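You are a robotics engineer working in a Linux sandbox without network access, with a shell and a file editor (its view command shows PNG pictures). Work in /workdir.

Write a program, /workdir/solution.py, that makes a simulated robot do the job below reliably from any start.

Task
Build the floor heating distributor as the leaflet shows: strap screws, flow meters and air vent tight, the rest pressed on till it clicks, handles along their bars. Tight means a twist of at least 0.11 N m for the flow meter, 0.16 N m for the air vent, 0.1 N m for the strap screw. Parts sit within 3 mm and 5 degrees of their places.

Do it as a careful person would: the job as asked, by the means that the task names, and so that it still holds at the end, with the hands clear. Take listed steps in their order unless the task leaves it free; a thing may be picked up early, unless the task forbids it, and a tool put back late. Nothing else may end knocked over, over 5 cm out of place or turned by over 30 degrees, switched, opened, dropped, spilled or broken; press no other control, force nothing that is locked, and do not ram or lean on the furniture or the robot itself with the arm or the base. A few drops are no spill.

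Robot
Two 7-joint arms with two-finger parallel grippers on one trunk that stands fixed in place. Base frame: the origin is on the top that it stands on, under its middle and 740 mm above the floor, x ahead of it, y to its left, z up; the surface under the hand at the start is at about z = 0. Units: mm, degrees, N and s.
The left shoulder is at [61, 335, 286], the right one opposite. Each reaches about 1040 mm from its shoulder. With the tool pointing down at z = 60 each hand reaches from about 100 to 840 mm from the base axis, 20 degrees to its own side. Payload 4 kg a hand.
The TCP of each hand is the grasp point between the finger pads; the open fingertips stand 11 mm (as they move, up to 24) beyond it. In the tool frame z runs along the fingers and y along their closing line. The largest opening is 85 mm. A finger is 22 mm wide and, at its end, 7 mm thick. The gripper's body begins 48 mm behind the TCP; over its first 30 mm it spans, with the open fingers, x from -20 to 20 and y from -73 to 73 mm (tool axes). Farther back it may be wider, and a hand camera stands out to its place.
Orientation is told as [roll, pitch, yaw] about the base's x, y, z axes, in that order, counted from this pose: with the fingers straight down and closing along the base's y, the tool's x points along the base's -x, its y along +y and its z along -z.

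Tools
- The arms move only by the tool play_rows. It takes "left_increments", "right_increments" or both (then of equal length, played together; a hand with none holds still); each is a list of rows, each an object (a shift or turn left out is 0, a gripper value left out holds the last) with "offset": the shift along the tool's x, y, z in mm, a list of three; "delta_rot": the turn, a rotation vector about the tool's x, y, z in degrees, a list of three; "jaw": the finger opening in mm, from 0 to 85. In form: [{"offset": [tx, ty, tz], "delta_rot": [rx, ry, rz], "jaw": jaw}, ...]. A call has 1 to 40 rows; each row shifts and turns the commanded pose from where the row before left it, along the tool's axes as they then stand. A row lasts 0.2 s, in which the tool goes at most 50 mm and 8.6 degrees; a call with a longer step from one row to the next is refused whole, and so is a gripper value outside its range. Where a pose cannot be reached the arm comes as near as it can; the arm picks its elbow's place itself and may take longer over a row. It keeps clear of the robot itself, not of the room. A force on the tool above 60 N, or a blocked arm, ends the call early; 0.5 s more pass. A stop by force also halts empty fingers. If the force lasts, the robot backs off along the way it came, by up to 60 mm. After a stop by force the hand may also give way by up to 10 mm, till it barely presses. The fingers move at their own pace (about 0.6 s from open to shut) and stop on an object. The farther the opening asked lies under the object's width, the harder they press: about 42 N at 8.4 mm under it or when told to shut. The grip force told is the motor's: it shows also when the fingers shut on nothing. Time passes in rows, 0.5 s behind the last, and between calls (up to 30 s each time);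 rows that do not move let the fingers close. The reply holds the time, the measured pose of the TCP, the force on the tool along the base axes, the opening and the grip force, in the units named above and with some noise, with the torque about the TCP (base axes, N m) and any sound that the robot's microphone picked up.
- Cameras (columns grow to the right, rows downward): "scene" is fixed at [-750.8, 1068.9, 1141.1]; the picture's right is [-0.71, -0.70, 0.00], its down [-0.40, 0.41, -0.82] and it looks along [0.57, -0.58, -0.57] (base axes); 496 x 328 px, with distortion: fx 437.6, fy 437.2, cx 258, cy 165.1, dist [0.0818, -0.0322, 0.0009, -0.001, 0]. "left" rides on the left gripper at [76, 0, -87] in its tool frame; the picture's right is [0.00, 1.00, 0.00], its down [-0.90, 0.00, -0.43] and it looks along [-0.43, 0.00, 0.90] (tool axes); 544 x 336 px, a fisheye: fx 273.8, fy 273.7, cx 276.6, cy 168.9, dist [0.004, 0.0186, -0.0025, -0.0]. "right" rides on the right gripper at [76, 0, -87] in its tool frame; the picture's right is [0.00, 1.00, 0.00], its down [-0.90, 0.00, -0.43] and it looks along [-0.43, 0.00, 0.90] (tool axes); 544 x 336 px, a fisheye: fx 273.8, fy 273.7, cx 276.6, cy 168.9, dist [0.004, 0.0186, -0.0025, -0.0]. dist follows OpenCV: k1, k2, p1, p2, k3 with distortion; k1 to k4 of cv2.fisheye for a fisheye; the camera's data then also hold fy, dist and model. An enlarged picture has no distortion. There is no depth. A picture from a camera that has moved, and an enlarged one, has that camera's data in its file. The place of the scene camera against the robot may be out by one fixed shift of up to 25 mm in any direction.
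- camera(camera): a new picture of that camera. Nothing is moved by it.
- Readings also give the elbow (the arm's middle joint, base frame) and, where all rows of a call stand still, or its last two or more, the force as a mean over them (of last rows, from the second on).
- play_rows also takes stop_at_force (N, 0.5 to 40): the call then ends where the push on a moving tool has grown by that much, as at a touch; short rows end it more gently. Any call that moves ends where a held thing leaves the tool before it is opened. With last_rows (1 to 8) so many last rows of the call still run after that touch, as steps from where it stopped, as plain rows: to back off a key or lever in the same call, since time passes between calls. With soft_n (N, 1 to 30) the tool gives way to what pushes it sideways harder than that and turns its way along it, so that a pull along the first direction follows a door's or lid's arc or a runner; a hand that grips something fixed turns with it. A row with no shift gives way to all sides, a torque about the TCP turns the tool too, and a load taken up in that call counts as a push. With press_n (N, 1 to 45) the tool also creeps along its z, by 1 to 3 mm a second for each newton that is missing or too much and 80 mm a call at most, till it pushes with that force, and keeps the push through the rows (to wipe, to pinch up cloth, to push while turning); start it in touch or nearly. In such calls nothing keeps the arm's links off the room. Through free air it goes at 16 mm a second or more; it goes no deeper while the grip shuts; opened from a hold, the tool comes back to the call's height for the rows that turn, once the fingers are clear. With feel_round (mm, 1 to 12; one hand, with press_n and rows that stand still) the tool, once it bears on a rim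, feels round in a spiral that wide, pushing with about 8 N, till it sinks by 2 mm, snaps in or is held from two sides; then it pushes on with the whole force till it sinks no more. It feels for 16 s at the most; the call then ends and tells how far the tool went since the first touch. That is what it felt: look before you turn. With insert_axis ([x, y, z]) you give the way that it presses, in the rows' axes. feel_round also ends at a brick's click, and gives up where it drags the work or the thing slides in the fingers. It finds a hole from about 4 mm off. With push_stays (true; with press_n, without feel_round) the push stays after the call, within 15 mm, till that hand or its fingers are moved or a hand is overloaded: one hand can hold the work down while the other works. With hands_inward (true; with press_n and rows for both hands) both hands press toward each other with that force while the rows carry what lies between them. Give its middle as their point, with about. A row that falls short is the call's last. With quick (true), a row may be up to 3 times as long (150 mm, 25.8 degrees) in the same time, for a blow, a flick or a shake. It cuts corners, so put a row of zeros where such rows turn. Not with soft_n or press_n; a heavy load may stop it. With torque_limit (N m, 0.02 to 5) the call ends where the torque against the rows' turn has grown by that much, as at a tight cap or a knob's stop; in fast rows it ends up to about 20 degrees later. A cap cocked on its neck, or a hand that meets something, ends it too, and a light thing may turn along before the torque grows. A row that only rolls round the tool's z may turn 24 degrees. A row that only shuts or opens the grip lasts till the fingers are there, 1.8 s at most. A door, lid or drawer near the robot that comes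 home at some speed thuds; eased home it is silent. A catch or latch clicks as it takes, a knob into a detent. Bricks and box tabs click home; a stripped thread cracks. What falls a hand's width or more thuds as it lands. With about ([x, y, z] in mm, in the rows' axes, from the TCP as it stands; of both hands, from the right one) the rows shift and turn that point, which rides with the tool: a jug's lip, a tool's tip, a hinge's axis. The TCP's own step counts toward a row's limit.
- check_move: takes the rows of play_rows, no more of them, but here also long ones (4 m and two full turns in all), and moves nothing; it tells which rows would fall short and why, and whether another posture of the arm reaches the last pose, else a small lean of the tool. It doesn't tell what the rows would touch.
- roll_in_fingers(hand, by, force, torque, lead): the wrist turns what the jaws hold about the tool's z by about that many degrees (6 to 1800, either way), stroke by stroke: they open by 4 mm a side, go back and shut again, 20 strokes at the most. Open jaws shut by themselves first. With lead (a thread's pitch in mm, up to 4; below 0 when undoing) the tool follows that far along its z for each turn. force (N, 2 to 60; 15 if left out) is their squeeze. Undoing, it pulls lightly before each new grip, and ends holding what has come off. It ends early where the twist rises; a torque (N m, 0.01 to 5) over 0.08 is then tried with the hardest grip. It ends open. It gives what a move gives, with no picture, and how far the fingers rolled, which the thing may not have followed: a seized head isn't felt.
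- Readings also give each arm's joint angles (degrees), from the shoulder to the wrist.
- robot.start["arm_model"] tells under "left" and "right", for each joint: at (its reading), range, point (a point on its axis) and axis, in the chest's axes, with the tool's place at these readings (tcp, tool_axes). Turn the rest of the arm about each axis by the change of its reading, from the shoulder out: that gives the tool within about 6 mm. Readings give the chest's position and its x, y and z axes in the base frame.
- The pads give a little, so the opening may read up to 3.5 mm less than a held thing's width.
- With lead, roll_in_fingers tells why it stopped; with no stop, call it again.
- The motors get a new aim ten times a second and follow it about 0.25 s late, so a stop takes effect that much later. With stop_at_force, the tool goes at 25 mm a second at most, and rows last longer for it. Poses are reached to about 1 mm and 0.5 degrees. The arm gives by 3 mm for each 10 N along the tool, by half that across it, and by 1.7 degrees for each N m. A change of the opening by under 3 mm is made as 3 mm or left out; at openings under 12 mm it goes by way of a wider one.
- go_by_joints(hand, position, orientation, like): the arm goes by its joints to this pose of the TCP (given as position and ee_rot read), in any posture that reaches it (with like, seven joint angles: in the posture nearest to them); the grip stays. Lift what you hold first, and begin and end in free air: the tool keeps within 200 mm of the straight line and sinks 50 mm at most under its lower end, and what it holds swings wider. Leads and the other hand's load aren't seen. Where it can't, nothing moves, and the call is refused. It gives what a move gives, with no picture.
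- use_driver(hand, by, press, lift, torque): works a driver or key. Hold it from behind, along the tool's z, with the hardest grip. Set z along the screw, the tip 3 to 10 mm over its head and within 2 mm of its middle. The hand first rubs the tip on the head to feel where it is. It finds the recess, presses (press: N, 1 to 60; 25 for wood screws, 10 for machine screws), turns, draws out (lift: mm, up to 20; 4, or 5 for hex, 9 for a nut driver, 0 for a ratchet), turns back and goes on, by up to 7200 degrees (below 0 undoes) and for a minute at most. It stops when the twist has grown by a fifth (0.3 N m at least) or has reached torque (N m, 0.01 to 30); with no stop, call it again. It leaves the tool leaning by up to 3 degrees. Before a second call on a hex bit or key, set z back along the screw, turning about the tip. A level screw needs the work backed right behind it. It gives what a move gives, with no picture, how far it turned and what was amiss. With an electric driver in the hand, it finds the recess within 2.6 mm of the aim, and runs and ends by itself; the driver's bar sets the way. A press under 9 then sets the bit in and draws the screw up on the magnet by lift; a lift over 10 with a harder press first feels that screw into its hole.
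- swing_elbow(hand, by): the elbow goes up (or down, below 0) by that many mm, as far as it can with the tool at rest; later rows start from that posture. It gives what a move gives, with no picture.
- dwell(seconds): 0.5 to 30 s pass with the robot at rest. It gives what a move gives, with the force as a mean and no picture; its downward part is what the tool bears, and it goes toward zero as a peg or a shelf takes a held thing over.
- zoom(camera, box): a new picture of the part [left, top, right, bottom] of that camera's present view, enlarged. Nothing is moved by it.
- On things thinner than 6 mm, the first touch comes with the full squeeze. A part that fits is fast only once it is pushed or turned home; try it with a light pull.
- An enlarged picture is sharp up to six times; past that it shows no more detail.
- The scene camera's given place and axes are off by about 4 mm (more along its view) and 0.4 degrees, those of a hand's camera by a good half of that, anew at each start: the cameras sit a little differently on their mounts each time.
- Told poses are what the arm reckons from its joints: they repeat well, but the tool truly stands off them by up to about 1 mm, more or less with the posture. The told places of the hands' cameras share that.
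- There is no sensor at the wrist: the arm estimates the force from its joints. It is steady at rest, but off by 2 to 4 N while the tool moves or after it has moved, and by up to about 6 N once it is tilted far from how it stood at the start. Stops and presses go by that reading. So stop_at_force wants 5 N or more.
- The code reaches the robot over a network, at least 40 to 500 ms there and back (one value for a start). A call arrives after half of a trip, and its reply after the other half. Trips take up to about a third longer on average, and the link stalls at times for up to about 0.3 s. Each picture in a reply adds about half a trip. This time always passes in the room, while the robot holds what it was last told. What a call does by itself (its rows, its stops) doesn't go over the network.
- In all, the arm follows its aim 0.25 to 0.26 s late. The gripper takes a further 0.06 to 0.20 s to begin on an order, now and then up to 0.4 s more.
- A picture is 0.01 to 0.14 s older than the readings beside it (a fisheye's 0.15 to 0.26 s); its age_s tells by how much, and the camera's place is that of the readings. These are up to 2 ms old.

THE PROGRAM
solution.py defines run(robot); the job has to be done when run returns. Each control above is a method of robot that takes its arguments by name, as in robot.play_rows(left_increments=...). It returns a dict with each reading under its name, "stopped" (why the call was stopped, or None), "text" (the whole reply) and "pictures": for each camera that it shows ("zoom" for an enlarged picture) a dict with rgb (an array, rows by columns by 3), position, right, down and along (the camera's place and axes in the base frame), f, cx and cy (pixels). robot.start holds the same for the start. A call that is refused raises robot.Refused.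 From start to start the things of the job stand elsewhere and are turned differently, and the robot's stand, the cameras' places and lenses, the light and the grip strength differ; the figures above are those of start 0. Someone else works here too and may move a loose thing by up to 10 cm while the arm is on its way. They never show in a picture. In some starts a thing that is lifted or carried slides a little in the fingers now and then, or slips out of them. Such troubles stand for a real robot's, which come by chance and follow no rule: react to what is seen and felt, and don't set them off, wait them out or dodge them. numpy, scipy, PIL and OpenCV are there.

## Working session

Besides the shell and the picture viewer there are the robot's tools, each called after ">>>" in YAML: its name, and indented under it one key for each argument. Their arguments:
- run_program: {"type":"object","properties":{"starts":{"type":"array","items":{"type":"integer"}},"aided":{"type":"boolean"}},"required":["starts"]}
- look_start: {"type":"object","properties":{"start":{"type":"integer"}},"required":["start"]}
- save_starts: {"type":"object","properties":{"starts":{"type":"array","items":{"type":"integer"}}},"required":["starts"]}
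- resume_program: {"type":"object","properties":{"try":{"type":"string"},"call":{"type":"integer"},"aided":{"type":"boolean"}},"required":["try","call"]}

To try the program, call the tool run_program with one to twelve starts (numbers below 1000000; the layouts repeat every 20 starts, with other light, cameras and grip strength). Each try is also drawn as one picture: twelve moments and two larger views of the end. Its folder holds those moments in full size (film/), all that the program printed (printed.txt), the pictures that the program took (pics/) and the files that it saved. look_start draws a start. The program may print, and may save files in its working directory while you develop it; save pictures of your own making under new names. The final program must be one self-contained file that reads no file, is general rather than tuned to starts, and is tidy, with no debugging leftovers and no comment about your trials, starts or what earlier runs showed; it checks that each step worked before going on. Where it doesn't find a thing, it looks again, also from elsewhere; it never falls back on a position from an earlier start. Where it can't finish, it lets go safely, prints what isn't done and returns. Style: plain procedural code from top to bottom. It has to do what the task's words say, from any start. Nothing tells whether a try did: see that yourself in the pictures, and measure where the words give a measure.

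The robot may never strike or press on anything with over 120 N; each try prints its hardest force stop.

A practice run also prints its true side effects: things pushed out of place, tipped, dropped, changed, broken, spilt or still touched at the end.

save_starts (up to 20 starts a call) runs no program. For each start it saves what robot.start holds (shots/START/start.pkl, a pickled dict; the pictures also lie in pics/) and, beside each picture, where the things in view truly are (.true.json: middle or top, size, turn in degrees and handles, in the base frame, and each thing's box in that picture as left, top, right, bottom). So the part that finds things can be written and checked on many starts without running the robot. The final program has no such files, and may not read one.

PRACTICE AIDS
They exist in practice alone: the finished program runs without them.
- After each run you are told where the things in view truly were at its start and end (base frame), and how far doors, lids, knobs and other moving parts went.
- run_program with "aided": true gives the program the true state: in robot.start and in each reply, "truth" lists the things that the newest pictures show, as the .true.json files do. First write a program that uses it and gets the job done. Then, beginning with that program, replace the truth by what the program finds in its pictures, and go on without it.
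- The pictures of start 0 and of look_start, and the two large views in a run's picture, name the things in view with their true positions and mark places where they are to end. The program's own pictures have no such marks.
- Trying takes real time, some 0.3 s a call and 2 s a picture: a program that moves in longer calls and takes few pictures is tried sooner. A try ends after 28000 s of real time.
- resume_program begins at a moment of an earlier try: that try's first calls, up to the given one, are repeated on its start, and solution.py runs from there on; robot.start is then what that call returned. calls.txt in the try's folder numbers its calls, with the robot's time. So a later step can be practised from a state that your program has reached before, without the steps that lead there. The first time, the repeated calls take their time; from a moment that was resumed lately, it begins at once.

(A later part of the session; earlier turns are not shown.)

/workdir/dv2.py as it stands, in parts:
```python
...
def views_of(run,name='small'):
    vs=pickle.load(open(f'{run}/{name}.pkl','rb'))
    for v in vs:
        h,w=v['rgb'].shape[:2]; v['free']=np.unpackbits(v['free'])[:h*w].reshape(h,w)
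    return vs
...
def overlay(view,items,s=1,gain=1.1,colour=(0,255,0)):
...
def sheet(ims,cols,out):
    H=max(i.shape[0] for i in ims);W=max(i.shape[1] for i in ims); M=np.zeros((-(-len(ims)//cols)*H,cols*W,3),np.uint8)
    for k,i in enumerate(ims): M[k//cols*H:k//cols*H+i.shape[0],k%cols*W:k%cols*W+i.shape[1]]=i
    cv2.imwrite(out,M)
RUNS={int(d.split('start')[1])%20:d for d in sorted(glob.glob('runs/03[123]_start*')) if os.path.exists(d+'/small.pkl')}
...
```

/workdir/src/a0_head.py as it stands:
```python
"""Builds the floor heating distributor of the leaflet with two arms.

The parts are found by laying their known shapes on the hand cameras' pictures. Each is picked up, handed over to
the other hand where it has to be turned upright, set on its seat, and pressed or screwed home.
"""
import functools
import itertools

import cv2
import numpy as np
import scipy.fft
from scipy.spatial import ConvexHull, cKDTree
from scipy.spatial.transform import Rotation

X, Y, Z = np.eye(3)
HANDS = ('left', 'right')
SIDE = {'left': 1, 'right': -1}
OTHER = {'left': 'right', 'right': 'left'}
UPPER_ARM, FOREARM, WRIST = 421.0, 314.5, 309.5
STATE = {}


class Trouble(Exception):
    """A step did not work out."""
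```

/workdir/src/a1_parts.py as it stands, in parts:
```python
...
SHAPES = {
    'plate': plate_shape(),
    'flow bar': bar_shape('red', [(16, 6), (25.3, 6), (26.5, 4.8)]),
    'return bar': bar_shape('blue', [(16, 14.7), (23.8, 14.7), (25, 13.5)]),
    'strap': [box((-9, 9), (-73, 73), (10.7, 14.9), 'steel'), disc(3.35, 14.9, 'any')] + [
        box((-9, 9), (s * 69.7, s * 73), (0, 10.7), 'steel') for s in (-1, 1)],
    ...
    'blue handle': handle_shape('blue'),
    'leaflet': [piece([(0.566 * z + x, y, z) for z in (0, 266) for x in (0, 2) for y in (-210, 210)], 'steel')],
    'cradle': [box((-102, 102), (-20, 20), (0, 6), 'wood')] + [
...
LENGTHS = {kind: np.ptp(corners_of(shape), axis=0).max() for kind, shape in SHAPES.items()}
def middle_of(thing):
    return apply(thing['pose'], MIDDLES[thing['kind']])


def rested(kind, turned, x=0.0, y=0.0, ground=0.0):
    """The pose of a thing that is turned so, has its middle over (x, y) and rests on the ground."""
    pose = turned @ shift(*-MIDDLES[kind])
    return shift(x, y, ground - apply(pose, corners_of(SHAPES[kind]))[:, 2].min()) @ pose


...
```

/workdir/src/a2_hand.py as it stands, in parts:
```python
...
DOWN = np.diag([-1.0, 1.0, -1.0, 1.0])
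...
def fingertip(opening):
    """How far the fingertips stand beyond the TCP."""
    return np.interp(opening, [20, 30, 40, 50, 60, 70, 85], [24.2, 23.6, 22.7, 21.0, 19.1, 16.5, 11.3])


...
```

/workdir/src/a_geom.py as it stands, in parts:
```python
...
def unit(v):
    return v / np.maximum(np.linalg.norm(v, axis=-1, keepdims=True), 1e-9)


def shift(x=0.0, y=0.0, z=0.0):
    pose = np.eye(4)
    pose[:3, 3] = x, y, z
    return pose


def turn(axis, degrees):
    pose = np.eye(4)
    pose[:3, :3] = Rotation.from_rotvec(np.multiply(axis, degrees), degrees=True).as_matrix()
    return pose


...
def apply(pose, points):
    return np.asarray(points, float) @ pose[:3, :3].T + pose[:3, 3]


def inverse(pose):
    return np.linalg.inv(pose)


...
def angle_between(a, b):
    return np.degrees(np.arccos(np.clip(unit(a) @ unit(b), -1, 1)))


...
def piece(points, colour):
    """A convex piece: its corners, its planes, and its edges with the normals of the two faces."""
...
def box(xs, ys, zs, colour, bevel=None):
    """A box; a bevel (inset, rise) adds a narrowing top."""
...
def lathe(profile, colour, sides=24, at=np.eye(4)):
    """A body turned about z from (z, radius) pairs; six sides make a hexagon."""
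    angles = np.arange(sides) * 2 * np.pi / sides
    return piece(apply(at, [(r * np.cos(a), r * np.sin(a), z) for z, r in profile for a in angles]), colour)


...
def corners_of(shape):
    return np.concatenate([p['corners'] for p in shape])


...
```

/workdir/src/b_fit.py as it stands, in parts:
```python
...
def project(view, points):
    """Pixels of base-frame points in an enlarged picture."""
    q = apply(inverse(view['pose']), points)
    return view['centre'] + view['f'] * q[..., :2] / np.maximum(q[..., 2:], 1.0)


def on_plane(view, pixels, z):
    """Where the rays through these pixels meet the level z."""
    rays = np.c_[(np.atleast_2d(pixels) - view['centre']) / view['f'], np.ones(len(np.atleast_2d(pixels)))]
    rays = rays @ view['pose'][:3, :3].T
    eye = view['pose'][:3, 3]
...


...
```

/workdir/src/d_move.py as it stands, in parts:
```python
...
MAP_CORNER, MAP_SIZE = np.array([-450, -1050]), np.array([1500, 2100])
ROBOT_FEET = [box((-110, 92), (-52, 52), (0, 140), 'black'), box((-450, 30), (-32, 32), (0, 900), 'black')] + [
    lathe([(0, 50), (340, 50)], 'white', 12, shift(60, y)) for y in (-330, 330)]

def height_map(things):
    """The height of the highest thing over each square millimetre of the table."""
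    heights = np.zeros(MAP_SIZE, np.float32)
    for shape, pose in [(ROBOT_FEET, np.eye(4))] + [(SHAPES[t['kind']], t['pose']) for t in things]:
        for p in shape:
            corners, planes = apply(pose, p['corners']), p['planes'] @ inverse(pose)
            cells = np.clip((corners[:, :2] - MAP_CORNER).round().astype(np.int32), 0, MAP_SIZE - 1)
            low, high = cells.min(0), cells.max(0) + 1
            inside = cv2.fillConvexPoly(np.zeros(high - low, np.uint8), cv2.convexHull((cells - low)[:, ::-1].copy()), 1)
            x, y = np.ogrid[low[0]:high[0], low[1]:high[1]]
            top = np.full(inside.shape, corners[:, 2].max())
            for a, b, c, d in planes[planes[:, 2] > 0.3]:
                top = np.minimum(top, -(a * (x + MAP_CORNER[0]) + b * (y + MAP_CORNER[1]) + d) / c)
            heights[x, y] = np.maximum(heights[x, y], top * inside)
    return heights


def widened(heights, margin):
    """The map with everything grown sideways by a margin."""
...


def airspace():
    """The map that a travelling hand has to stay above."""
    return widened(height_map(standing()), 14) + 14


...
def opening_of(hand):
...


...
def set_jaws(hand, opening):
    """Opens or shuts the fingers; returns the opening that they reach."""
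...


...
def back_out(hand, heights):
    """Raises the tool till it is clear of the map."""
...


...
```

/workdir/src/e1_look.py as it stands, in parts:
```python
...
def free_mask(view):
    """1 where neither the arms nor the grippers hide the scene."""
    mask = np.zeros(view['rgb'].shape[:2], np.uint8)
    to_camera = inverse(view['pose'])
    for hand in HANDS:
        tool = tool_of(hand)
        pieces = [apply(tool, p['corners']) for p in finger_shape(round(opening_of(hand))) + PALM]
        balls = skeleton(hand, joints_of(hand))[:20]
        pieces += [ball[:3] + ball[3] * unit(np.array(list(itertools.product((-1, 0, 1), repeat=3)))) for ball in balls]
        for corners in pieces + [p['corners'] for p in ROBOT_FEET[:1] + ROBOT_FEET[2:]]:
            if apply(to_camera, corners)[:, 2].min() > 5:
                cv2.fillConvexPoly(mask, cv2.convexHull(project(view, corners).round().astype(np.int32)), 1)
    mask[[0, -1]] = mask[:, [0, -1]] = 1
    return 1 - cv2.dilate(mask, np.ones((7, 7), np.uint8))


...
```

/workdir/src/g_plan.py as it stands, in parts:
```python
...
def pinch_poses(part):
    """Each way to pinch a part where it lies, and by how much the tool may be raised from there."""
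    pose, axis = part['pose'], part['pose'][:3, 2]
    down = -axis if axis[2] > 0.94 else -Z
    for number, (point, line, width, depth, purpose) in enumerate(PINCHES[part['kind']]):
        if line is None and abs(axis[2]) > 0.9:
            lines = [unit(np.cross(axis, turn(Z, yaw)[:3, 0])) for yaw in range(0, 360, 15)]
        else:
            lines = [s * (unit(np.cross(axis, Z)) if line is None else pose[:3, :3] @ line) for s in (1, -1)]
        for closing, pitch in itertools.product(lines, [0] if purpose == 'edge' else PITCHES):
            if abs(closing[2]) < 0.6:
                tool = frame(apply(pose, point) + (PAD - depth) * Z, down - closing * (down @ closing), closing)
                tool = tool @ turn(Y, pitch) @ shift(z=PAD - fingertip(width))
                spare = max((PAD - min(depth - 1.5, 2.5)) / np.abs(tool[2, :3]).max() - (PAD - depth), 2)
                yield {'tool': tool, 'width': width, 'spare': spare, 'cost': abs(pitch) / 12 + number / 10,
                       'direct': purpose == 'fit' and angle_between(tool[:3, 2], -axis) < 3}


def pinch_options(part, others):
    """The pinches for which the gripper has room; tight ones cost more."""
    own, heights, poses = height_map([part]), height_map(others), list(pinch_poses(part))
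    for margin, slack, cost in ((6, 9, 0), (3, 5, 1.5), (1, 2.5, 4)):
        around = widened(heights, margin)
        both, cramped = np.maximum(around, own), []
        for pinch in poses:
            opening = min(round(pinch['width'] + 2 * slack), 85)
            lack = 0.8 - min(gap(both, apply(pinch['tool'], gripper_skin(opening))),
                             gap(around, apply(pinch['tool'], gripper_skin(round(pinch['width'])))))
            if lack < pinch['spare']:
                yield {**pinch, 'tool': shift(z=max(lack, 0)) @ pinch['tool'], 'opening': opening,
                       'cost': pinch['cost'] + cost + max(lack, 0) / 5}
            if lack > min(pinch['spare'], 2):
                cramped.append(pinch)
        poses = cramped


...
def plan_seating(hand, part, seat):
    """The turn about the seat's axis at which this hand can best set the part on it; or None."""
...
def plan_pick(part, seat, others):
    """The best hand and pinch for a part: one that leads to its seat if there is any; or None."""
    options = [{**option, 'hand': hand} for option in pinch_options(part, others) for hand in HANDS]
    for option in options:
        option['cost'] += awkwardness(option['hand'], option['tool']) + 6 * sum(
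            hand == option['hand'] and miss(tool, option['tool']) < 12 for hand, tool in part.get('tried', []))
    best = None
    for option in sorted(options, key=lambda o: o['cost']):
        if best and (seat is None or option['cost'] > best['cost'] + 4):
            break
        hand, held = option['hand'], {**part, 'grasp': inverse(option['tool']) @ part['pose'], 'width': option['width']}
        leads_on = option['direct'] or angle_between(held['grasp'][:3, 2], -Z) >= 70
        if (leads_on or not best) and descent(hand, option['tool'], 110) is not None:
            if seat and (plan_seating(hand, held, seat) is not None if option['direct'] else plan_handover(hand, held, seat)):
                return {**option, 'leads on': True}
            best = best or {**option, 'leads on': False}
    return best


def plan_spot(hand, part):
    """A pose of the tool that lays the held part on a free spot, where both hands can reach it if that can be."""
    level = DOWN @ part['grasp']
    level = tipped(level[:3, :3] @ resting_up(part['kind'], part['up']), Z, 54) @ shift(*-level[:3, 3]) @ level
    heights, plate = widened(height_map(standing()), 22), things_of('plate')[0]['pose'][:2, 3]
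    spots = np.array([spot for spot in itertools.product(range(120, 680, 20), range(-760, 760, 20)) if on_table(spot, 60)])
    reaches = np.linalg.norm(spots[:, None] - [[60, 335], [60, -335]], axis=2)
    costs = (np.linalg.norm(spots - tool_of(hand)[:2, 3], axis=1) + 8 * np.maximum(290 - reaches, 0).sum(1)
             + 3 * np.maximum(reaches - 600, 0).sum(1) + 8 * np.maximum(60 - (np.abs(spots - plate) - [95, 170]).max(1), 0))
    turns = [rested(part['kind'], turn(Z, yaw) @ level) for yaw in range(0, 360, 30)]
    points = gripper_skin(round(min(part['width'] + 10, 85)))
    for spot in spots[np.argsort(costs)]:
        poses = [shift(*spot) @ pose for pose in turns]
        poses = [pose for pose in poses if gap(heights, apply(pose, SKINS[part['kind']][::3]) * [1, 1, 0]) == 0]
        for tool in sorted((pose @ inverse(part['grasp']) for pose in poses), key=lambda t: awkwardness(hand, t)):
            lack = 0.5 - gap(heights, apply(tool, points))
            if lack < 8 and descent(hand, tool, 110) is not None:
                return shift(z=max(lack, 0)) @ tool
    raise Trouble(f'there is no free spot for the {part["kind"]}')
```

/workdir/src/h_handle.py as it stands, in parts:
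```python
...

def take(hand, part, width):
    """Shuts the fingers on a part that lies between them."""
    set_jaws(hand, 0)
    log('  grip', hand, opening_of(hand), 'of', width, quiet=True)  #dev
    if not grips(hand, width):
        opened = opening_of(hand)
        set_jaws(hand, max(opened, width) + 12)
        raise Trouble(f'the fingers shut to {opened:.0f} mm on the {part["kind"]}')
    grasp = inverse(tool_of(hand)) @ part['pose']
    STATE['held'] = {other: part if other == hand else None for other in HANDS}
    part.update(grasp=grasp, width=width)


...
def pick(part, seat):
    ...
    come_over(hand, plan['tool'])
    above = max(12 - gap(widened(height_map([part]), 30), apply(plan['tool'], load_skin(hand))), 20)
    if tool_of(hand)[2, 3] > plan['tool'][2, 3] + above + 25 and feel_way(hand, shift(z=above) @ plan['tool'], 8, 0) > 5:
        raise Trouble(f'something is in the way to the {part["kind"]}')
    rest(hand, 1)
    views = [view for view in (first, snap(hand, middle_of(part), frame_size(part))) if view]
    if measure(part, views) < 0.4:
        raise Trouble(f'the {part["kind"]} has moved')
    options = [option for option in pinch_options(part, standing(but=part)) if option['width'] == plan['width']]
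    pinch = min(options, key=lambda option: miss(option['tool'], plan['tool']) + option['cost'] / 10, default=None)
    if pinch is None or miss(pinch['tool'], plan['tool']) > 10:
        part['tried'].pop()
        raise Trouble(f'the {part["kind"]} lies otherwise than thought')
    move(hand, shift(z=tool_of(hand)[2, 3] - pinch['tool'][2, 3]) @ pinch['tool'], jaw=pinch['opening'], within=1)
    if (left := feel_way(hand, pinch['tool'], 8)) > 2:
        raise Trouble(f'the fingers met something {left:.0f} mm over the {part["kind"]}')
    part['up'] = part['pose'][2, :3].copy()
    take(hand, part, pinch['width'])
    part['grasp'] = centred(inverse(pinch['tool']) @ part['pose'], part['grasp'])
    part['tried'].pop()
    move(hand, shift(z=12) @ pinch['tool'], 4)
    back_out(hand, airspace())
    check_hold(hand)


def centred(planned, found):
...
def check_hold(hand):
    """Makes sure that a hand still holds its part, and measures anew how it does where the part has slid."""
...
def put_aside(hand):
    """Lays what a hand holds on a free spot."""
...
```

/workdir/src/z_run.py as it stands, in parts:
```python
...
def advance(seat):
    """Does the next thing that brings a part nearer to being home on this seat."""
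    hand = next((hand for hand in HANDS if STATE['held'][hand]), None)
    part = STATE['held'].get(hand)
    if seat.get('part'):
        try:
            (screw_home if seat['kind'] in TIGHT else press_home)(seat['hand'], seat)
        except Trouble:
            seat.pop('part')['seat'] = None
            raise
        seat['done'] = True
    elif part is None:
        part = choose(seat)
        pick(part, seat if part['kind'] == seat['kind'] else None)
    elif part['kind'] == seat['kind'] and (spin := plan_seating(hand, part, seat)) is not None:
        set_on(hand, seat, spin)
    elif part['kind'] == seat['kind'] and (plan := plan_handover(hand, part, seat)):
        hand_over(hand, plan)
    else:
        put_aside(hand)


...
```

```bash
cd /workdir; python tmp/vis.py 8,60,20,260 10,60,-30,260 1,348,343,130 17,380,254,130 9,430,-40,200 14,480,-48,260 14,591,-337,260 9,575,-333,100 19,553,-200,100; grep "^9 \|^19 \|^14 " tmp/d_?.txt | grep -o "screw[^ ]*\|strap[^ ]*" | tr '\n' ' '
```

```text
strap[465,-57,7]:0.95 strap[464,-239,7]:0.94 screw[519,228,5]:0.54 screw[575,-333,5]:0.40 strap[457,-245,7]:0.89 strap[591,-337,7]:0.70 screw[322,323,5]:0.58 screw[141,291,5]:0.48 strap[437,56,7]:0.94 strap[474,123,7]:0.94 screw[434,172,5]:0.44 screw[553,-200,5]:0.42 
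```

View /workdir/tmp/a.png

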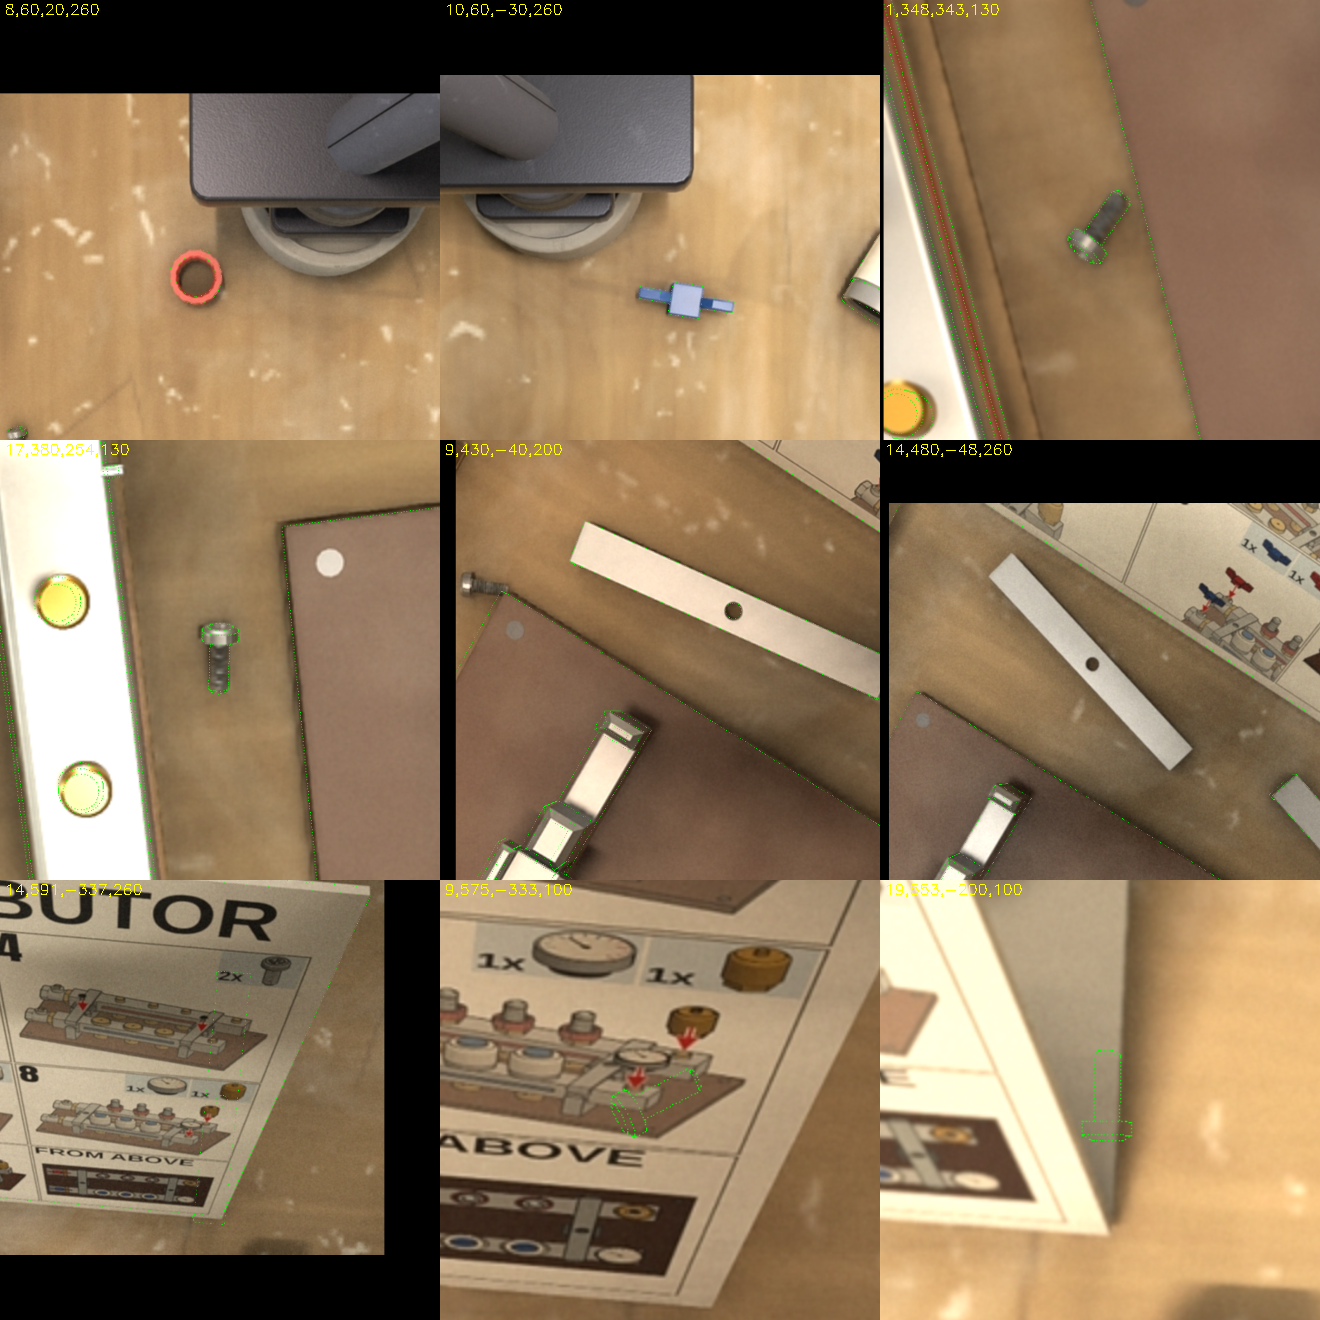

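```bash
cd /workdir; cat > tmp/st.py <<'E'
exec(open('/workdir/dv2.py').read())
ims=[]
im=cv2.imread('shots/8/pics/000_scene.png'); ims.append(cv2.resize(im[60:300,130:370],(544,544),interpolation=cv2.INTER_CUBIC))
W=views_of(RUNS[8],'wide')+views_of(RUNS[8])
sel=sorted(W,key=lambda v:np.linalg.norm(project(v,np.array([0,0,60.]))-272))[:5]
for v in sel:
    ims.append(overlay(v,[(ROBOT_FEET[:2],np.eye(4))],1,1.3)); print(v['pose'][:3,3].round())
sheet(ims,3,'tmp/a.png')
E
python tmp/st.py
```

```text
[250.  94. 511.]
[250. -96. 510.]
[ 61.  95. 510.]
[ 60. -96. 510.]
[250. 286. 511.]
```

View /workdir/tmp/a.png

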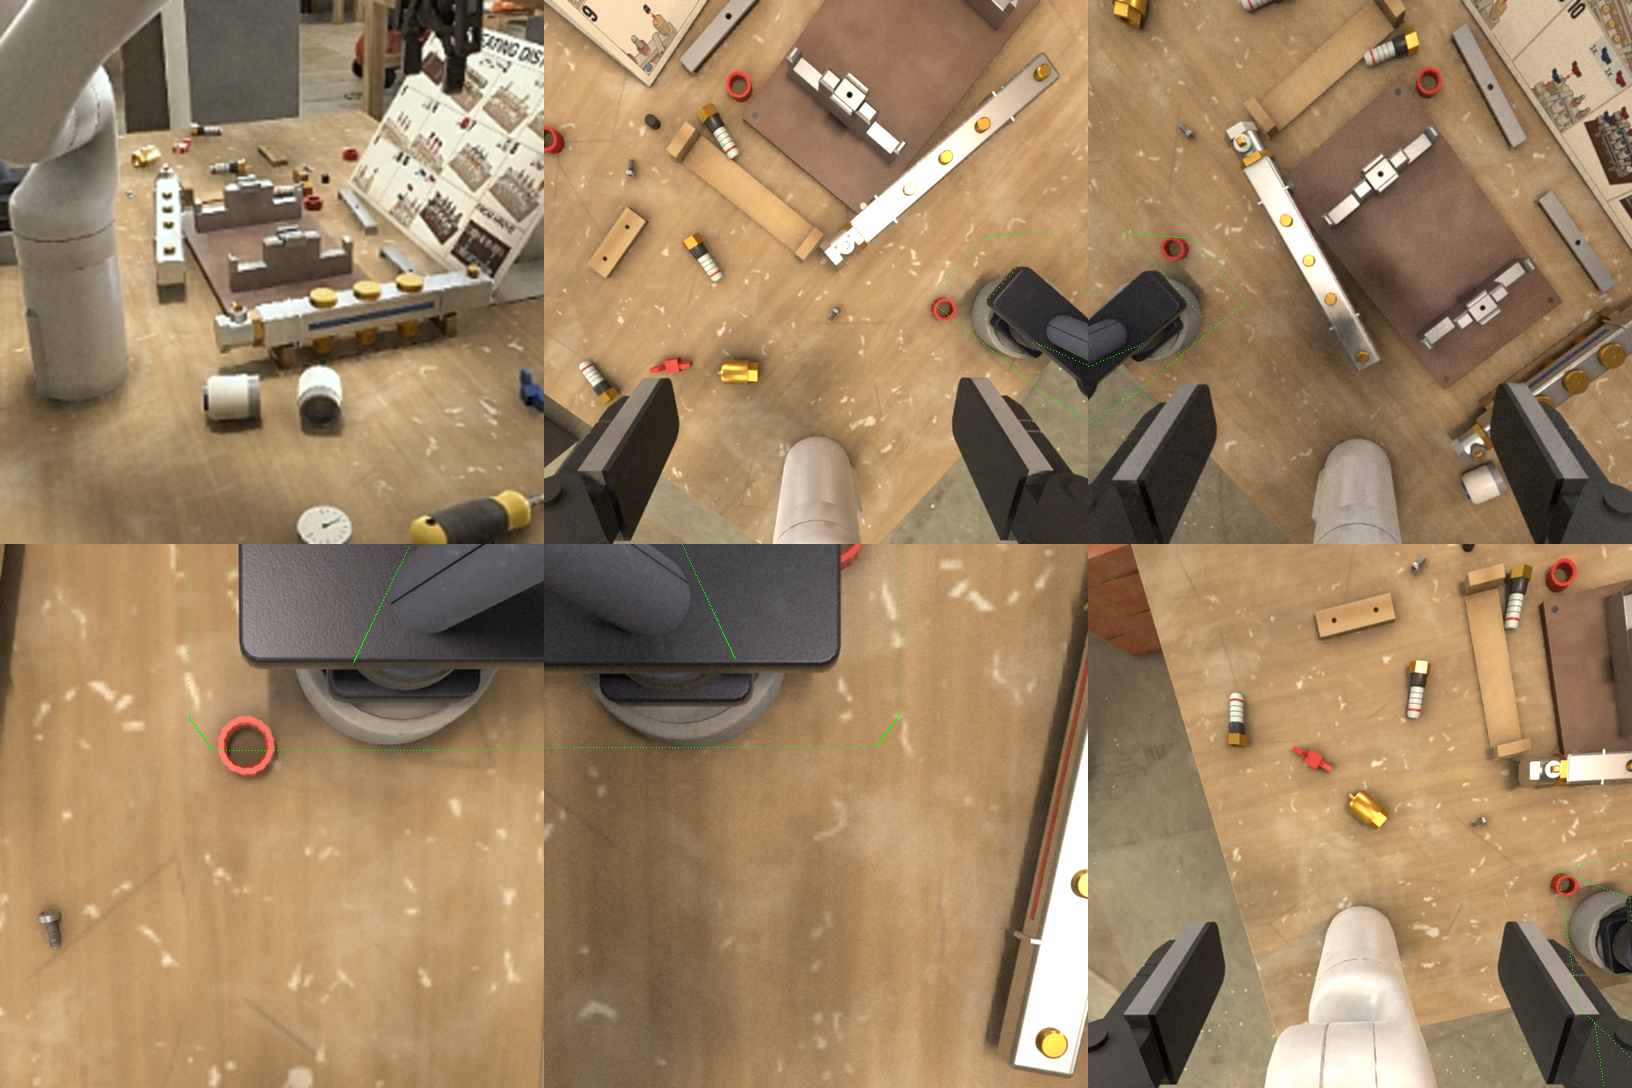

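```bash
cd /workdir; cat >> tmp/st.py <<'E'
def tri(obs):
    A=np.zeros((3,3));b=np.zeros(3)
    for v,u in obs:
        d=unit(v['pose'][:3,:3]@np.r_[(np.array(u)-v['centre'])/v['f'],1]); P=np.eye(3)-np.outer(d,d); A+=P; b+=P@v['pose'][:3,3]
    return np.linalg.solve(A,b).round(1)
print(tri([(sel[0],(988-544-2,302)),(sel[2],(240,660-544))]), tri([(sel[0],(1022-544,265)),(sel[3],(840-544,660-544))]))
print('foot', on_plane(sel[2],[[385,744-544],[297,672-544]],0).round(), on_plane(sel[2],[[385,728-544]],20).round())
print('block',tri([(sel[2],(330,698-544)),(sel[4],(1604-1088,915-544))]))
F=[box((-75,75),(-32,32),(88,98),'black'),lathe([(0,50),(20,50)],'black')]
ims=[overlay(v,[(F,np.eye(4))],1,1.6) for v in sel]
im=cv2.imread('shots/8/pics/000_scene.png'); ims.append(cv2.resize(im[20:260,20:260],(544,544),interpolation=cv2.INTER_CUBIC))
sheet(ims,3,'tmp/a.png')
E
python tmp/st.py
```

```text
[250.  94. 511.]
[250. -96. 510.]
[ 61.  95. 510.]
[ 60. -96. 510.]
[250. 286. 511.]
[73.8 24.4 98.5] [ 71.  -26.3  99.5]
foot [[ 1. 49.  0.]
 [47. 13.  0.]] [[ 3. 43. 20.]]
block [36.  30.  50.1]
```

View /workdir/tmp/a.png

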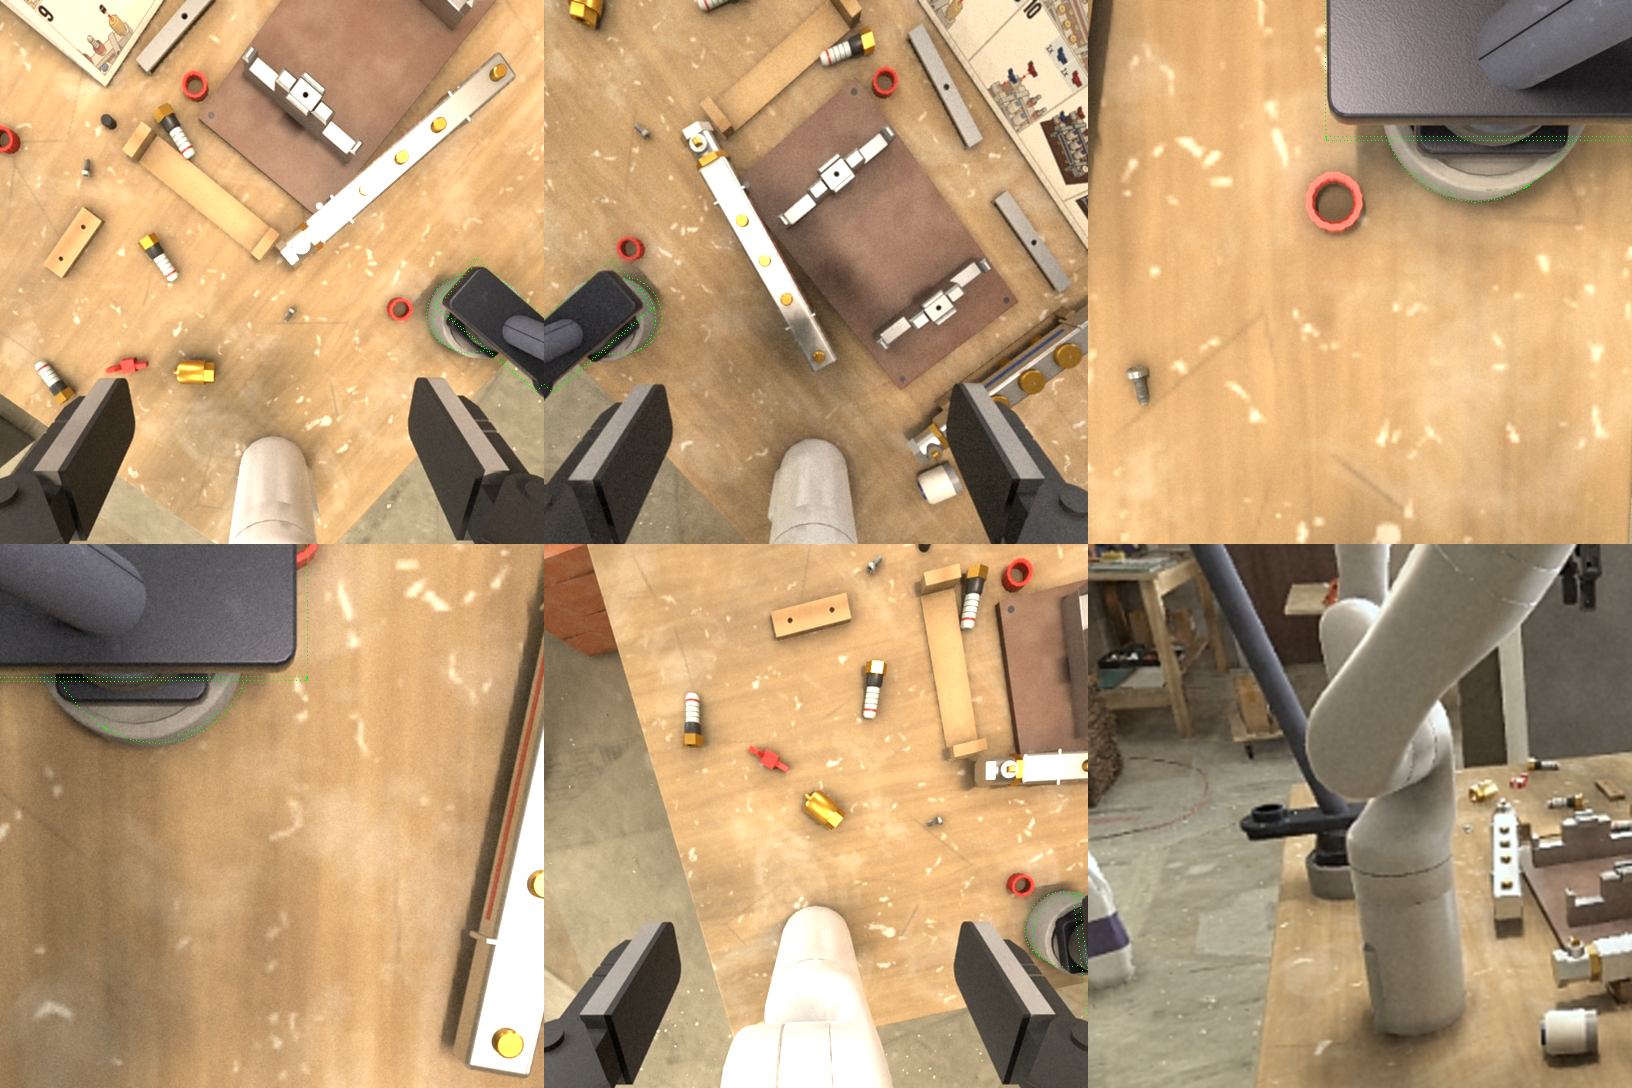

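```bash
cd /workdir; python - <<'E'
s=open('/workdir/src/a1_parts.py').read()
s=s.replace("""[piece([(0.566 * z + x, y, z) for z in (0, 266) for x in (0, 2) for y in (-210, 210)], 'steel')]""","""[piece([(x, y, z) for x, z in ((0, 0), (151, 266), (160, 266), (160, 0)) for y in (-210, 210)], 'steel')]""")
open('/workdir/src/a1_parts.py','w').write(s)
s=open('/workdir/src/d_move.py').read()
a=s.index('ROBOT_FEET ='); b=s.index('def height_map')
s=s[:a]+'''ROBOT_FEET = [lathe([(0, 51), (55, 51)], 'black', 16), box((-170, 77), (-29, 29), (85, 103), 'black')] + [
    lathe([(0, 50), (340, 50)], 'white', 12, shift(60, y)) for y in (-330, 330)]
ROBOT_POST = piece([(x, y, z) for x, z in ((30, 0), (30, 110), (-300, 900), (-450, 0)) for y in (-26, 26)], 'black')


'''+s[b:]
s=s.replace("[(ROBOT_FEET, np.eye(4))]","[(ROBOT_FEET + [ROBOT_POST], np.eye(4))]")
open('/workdir/src/d_move.py','w').write(s)
s=open('/workdir/src/e1_look.py').read()
s=s.replace("ROBOT_FEET[:1] + ROBOT_FEET[2:]","ROBOT_FEET")
open('/workdir/src/e1_look.py','w').write(s)
s=open('/workdir/src/g_plan.py').read()
s=s.replace("""            if abs(closing[2]) < 0.6:
""","""            if line is Z and abs(closing[2]) < 0.25 and LENGTHS[part['kind']] < 100:
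                closing = unit(closing * [1, 1, 0])
            if abs(closing[2]) < 0.6:
""")
s=s.replace('''def pinch_options(''','''def rough_pinches(part):
    """Ways to take a small part anyhow, which will do to get it out of a corner."""
    corners, middle = apply(part['pose'], corners_of(SHAPES[part['kind']])), middle_of(part)
    for yaw, offset in itertools.product(range(0, 360, 15), (0, 5, -5, 9, -9) if LENGTHS[part['kind']] < 55 else ()):
        tool = shift(*middle[:2], corners[:, 2].min() + 1) @ turn(Z, yaw) @ DOWN
        across = apply(inverse(tool), corners)[:, 1]
        width = float(np.ptp(across).round())
        yield {'tool': tool @ shift(offset, (across.min() + across.max()) / 2, -fingertip(width)), 'width': width,
               'spare': middle[2] - corners[:, 2].min() - 3, 'cost': 8 + abs(offset) / 4, 'direct': False, 'rough': True}


def pinch_options(''')
s=s.replace("list(pinch_poses(part))\n","[*pinch_poses(part), *rough_pinches(part)]\n")
s=s.replace("leads_on = option['direct'] or angle_between(held['grasp'][:3, 2], -Z) >= 70","leads_on = option['direct'] or angle_between(held['grasp'][:3, 2], -Z) >= 70 and not option.get('rough')")
s=s.replace("""            if seat and (plan_seating(""","""            if seat and leads_on and (plan_seating(""")
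s=s.replace("""    turns = [rested(""","""    costs += 300 * (widened(heights, 60)[tuple((spots - MAP_CORNER).T)] > 60)
    turns = [rested(""")
open('/workdir/src/g_plan.py','w').write(s)
s=open('/workdir/src/h_handle.py').read()
s=s.replace('''def take(hand, part, width):
    """Shuts the fingers on a part that lies between them."""
    set_jaws(hand, 0)
''','''def take(hand, part, width, rough=False):
    """Shuts the fingers on a part that lies between them."""
    set_jaws(hand, 0)
    width = min(opening_of(hand), width) if rough else width
''')
s=s.replace("part.update(grasp=grasp, width=width)","part.update(grasp=grasp, width=width, rough=rough)")
s=s.replace("take(hand, part, pinch['width'])","take(hand, part, pinch['width'], pinch.get('rough'))")
s=s.replace("""    back_out(hand, airspace())
    check_hold(hand)
""","""    back_out(hand, airspace())
    if plan['leads on']:
        check_hold(hand)
""")
s=s.replace("if option['width'] == plan['width']]","if abs(option['width'] - plan['width']) < 3]")
open('/workdir/src/h_handle.py','w').write(s)
s=open('/workdir/src/z_run.py').read()
s=s.replace("""    elif part['kind'] == seat['kind'] and (spin :=""","""    elif part['kind'] != seat['kind'] or part['rough']:
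        put_aside(hand)
    elif (spin :=""").replace("elif part['kind'] == seat['kind'] and (plan :=","elif (plan :=")
open('/workdir/src/z_run.py','w').write(s)
E
export OMP_NUM_THREADS=1 OPENBLAS_NUM_THREADS=1; (python tmp/det1.py 0 1 2 3 4 5 6 7 8 9 > tmp/d_a.txt &  python tmp/det1.py 10 11 12 13 14 15 16 17 18 19 > tmp/d_b.txt; wait);  python tmp/det3.py | sed 's/cradle[^;]*;\?//; s/[a-z ]* low 0.[45][0-9];\?//g'; (python tmp/plan1.py 1 8 9 10 11 > tmp/p_a.txt 2>&1 &  python tmp/plan1.py 12 14 17 19 > tmp/p_b.txt 2>&1; wait); cat tmp/p_a.txt tmp/p_b.txt | cut -c1-700
```

```text
0 
1 
2 
3
4
5 
6 
7 lock ring:2/3 [([208, 23], 0.61), ([124, -23], 0.52)]; MISS lock ring [548.0, 124.0, 8.0] d=355
8
9 screw low 0.36; 
10 screw low 0.39;  MISS lock ring [148.0, 157.0, 8.0] d=7
11 lock ring:2/3 [([378, 229], 0.76), ([360, 152], 0.67)]; MISS lock ring [602.0, 116.0, 8.0] d=245
12 
13
14  MISS actuator [389.0, -448.0, 20.0] d=6; MISS actuator [90.0, -512.0, 20.0] d=6
15 
16 
17 
18 
19 
1 9s return bar:l:c7.6,t42,s5; aside screw:l:t0,s9,w18.0 [348, 343]>[160, 60]; aside flow meter:l:t0,s9,w15 [438, 336]>[160, 60]; flow meter:l:c3.8,t30,s9; actuator:r:c2.7,t30,s9; aside blue handle:l:t0,s9,w18 [269, -267]>[320, -200]
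8 20s flow bar:r:c4.0,t1,s2; aside flow meter:r:t0,s9,w61 [424, 59]>[300, 160]; aside lock ring:r:t15,s9,w29 [74, 50]>[160, 60]; actuator:r:c2.5,t30,s9; aside thermometer:r:t0,s9,w40 [210, -625]>[160, 60]; aside red handle:l:t15,s9,w18 [303, 332]>[320, 200]
9 6s aside screw:r:t0,s2,w17.0 [412, 41]>[400, 160]; aside lock ring:l:t15,s9,w29 [249, 403]>[320, 200]; actuator:r:c3.5,t42,s9
10 8s aside* strap:r:t0,s9,w18 [223, 76]>[420, -380]; aside blue handle:l:t0,s9,w6 [74, -74]>[160, -60]; aside red handle:l:t15,s9,w18 [291, 356]>[340, 260]
11 6s aside screw:r:t15,s9,w10.5 [109, 256]>[160, 60]; NONE lock ring; aside blue handle:r:t30,s9,w18 [110, -454]>[160, 40]; red handle:r:c2.6,t0,s9
12 9s aside screw:l:t0,s9,w20 [599, 138]>[400, 160]; flow meter:r:c2.7,t15,s9; aside actuator:r:t30,s9,w52 [22, -446]>[320, 180]; aside blue handle:r:t30,s9,w18 [122, -450]>[160, 40]
14 7s aside screw:l:t42,s9,w10.5 [141, 291]>[300, 160]; screw:l:c2.6,t0,s5; actuator:r:c2.8,t15,s9; aside thermometer:r:t0,s9,w40 [541, -483]>[400, 160]; air vent:l:c9.0,t42,s2; aside blue handle:r:t15,s9,w18 [222, -490]>[160, 60]
17 6s aside screw:l:t0,s9,w20 [380, 254]>[160, 60]; flow meter:l:c2.7,t15,s9; aside lock ring:l:t15,s9,w29 [230, 516]>[160, 60]
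19 7s aside* strap:r:t0,s9,w18 [437, 56]>[480, -60]; aside screw:l:t0,s5,w20 [434, 172]>[480, 100]; aside lock ring:l:t15,s9,w29 [206, 517]>[360, 380]; actuator:r:c3.6,t42,s9; aside blue handle:l:t30,s9,w18 [54, -220]>[120, -60]
```

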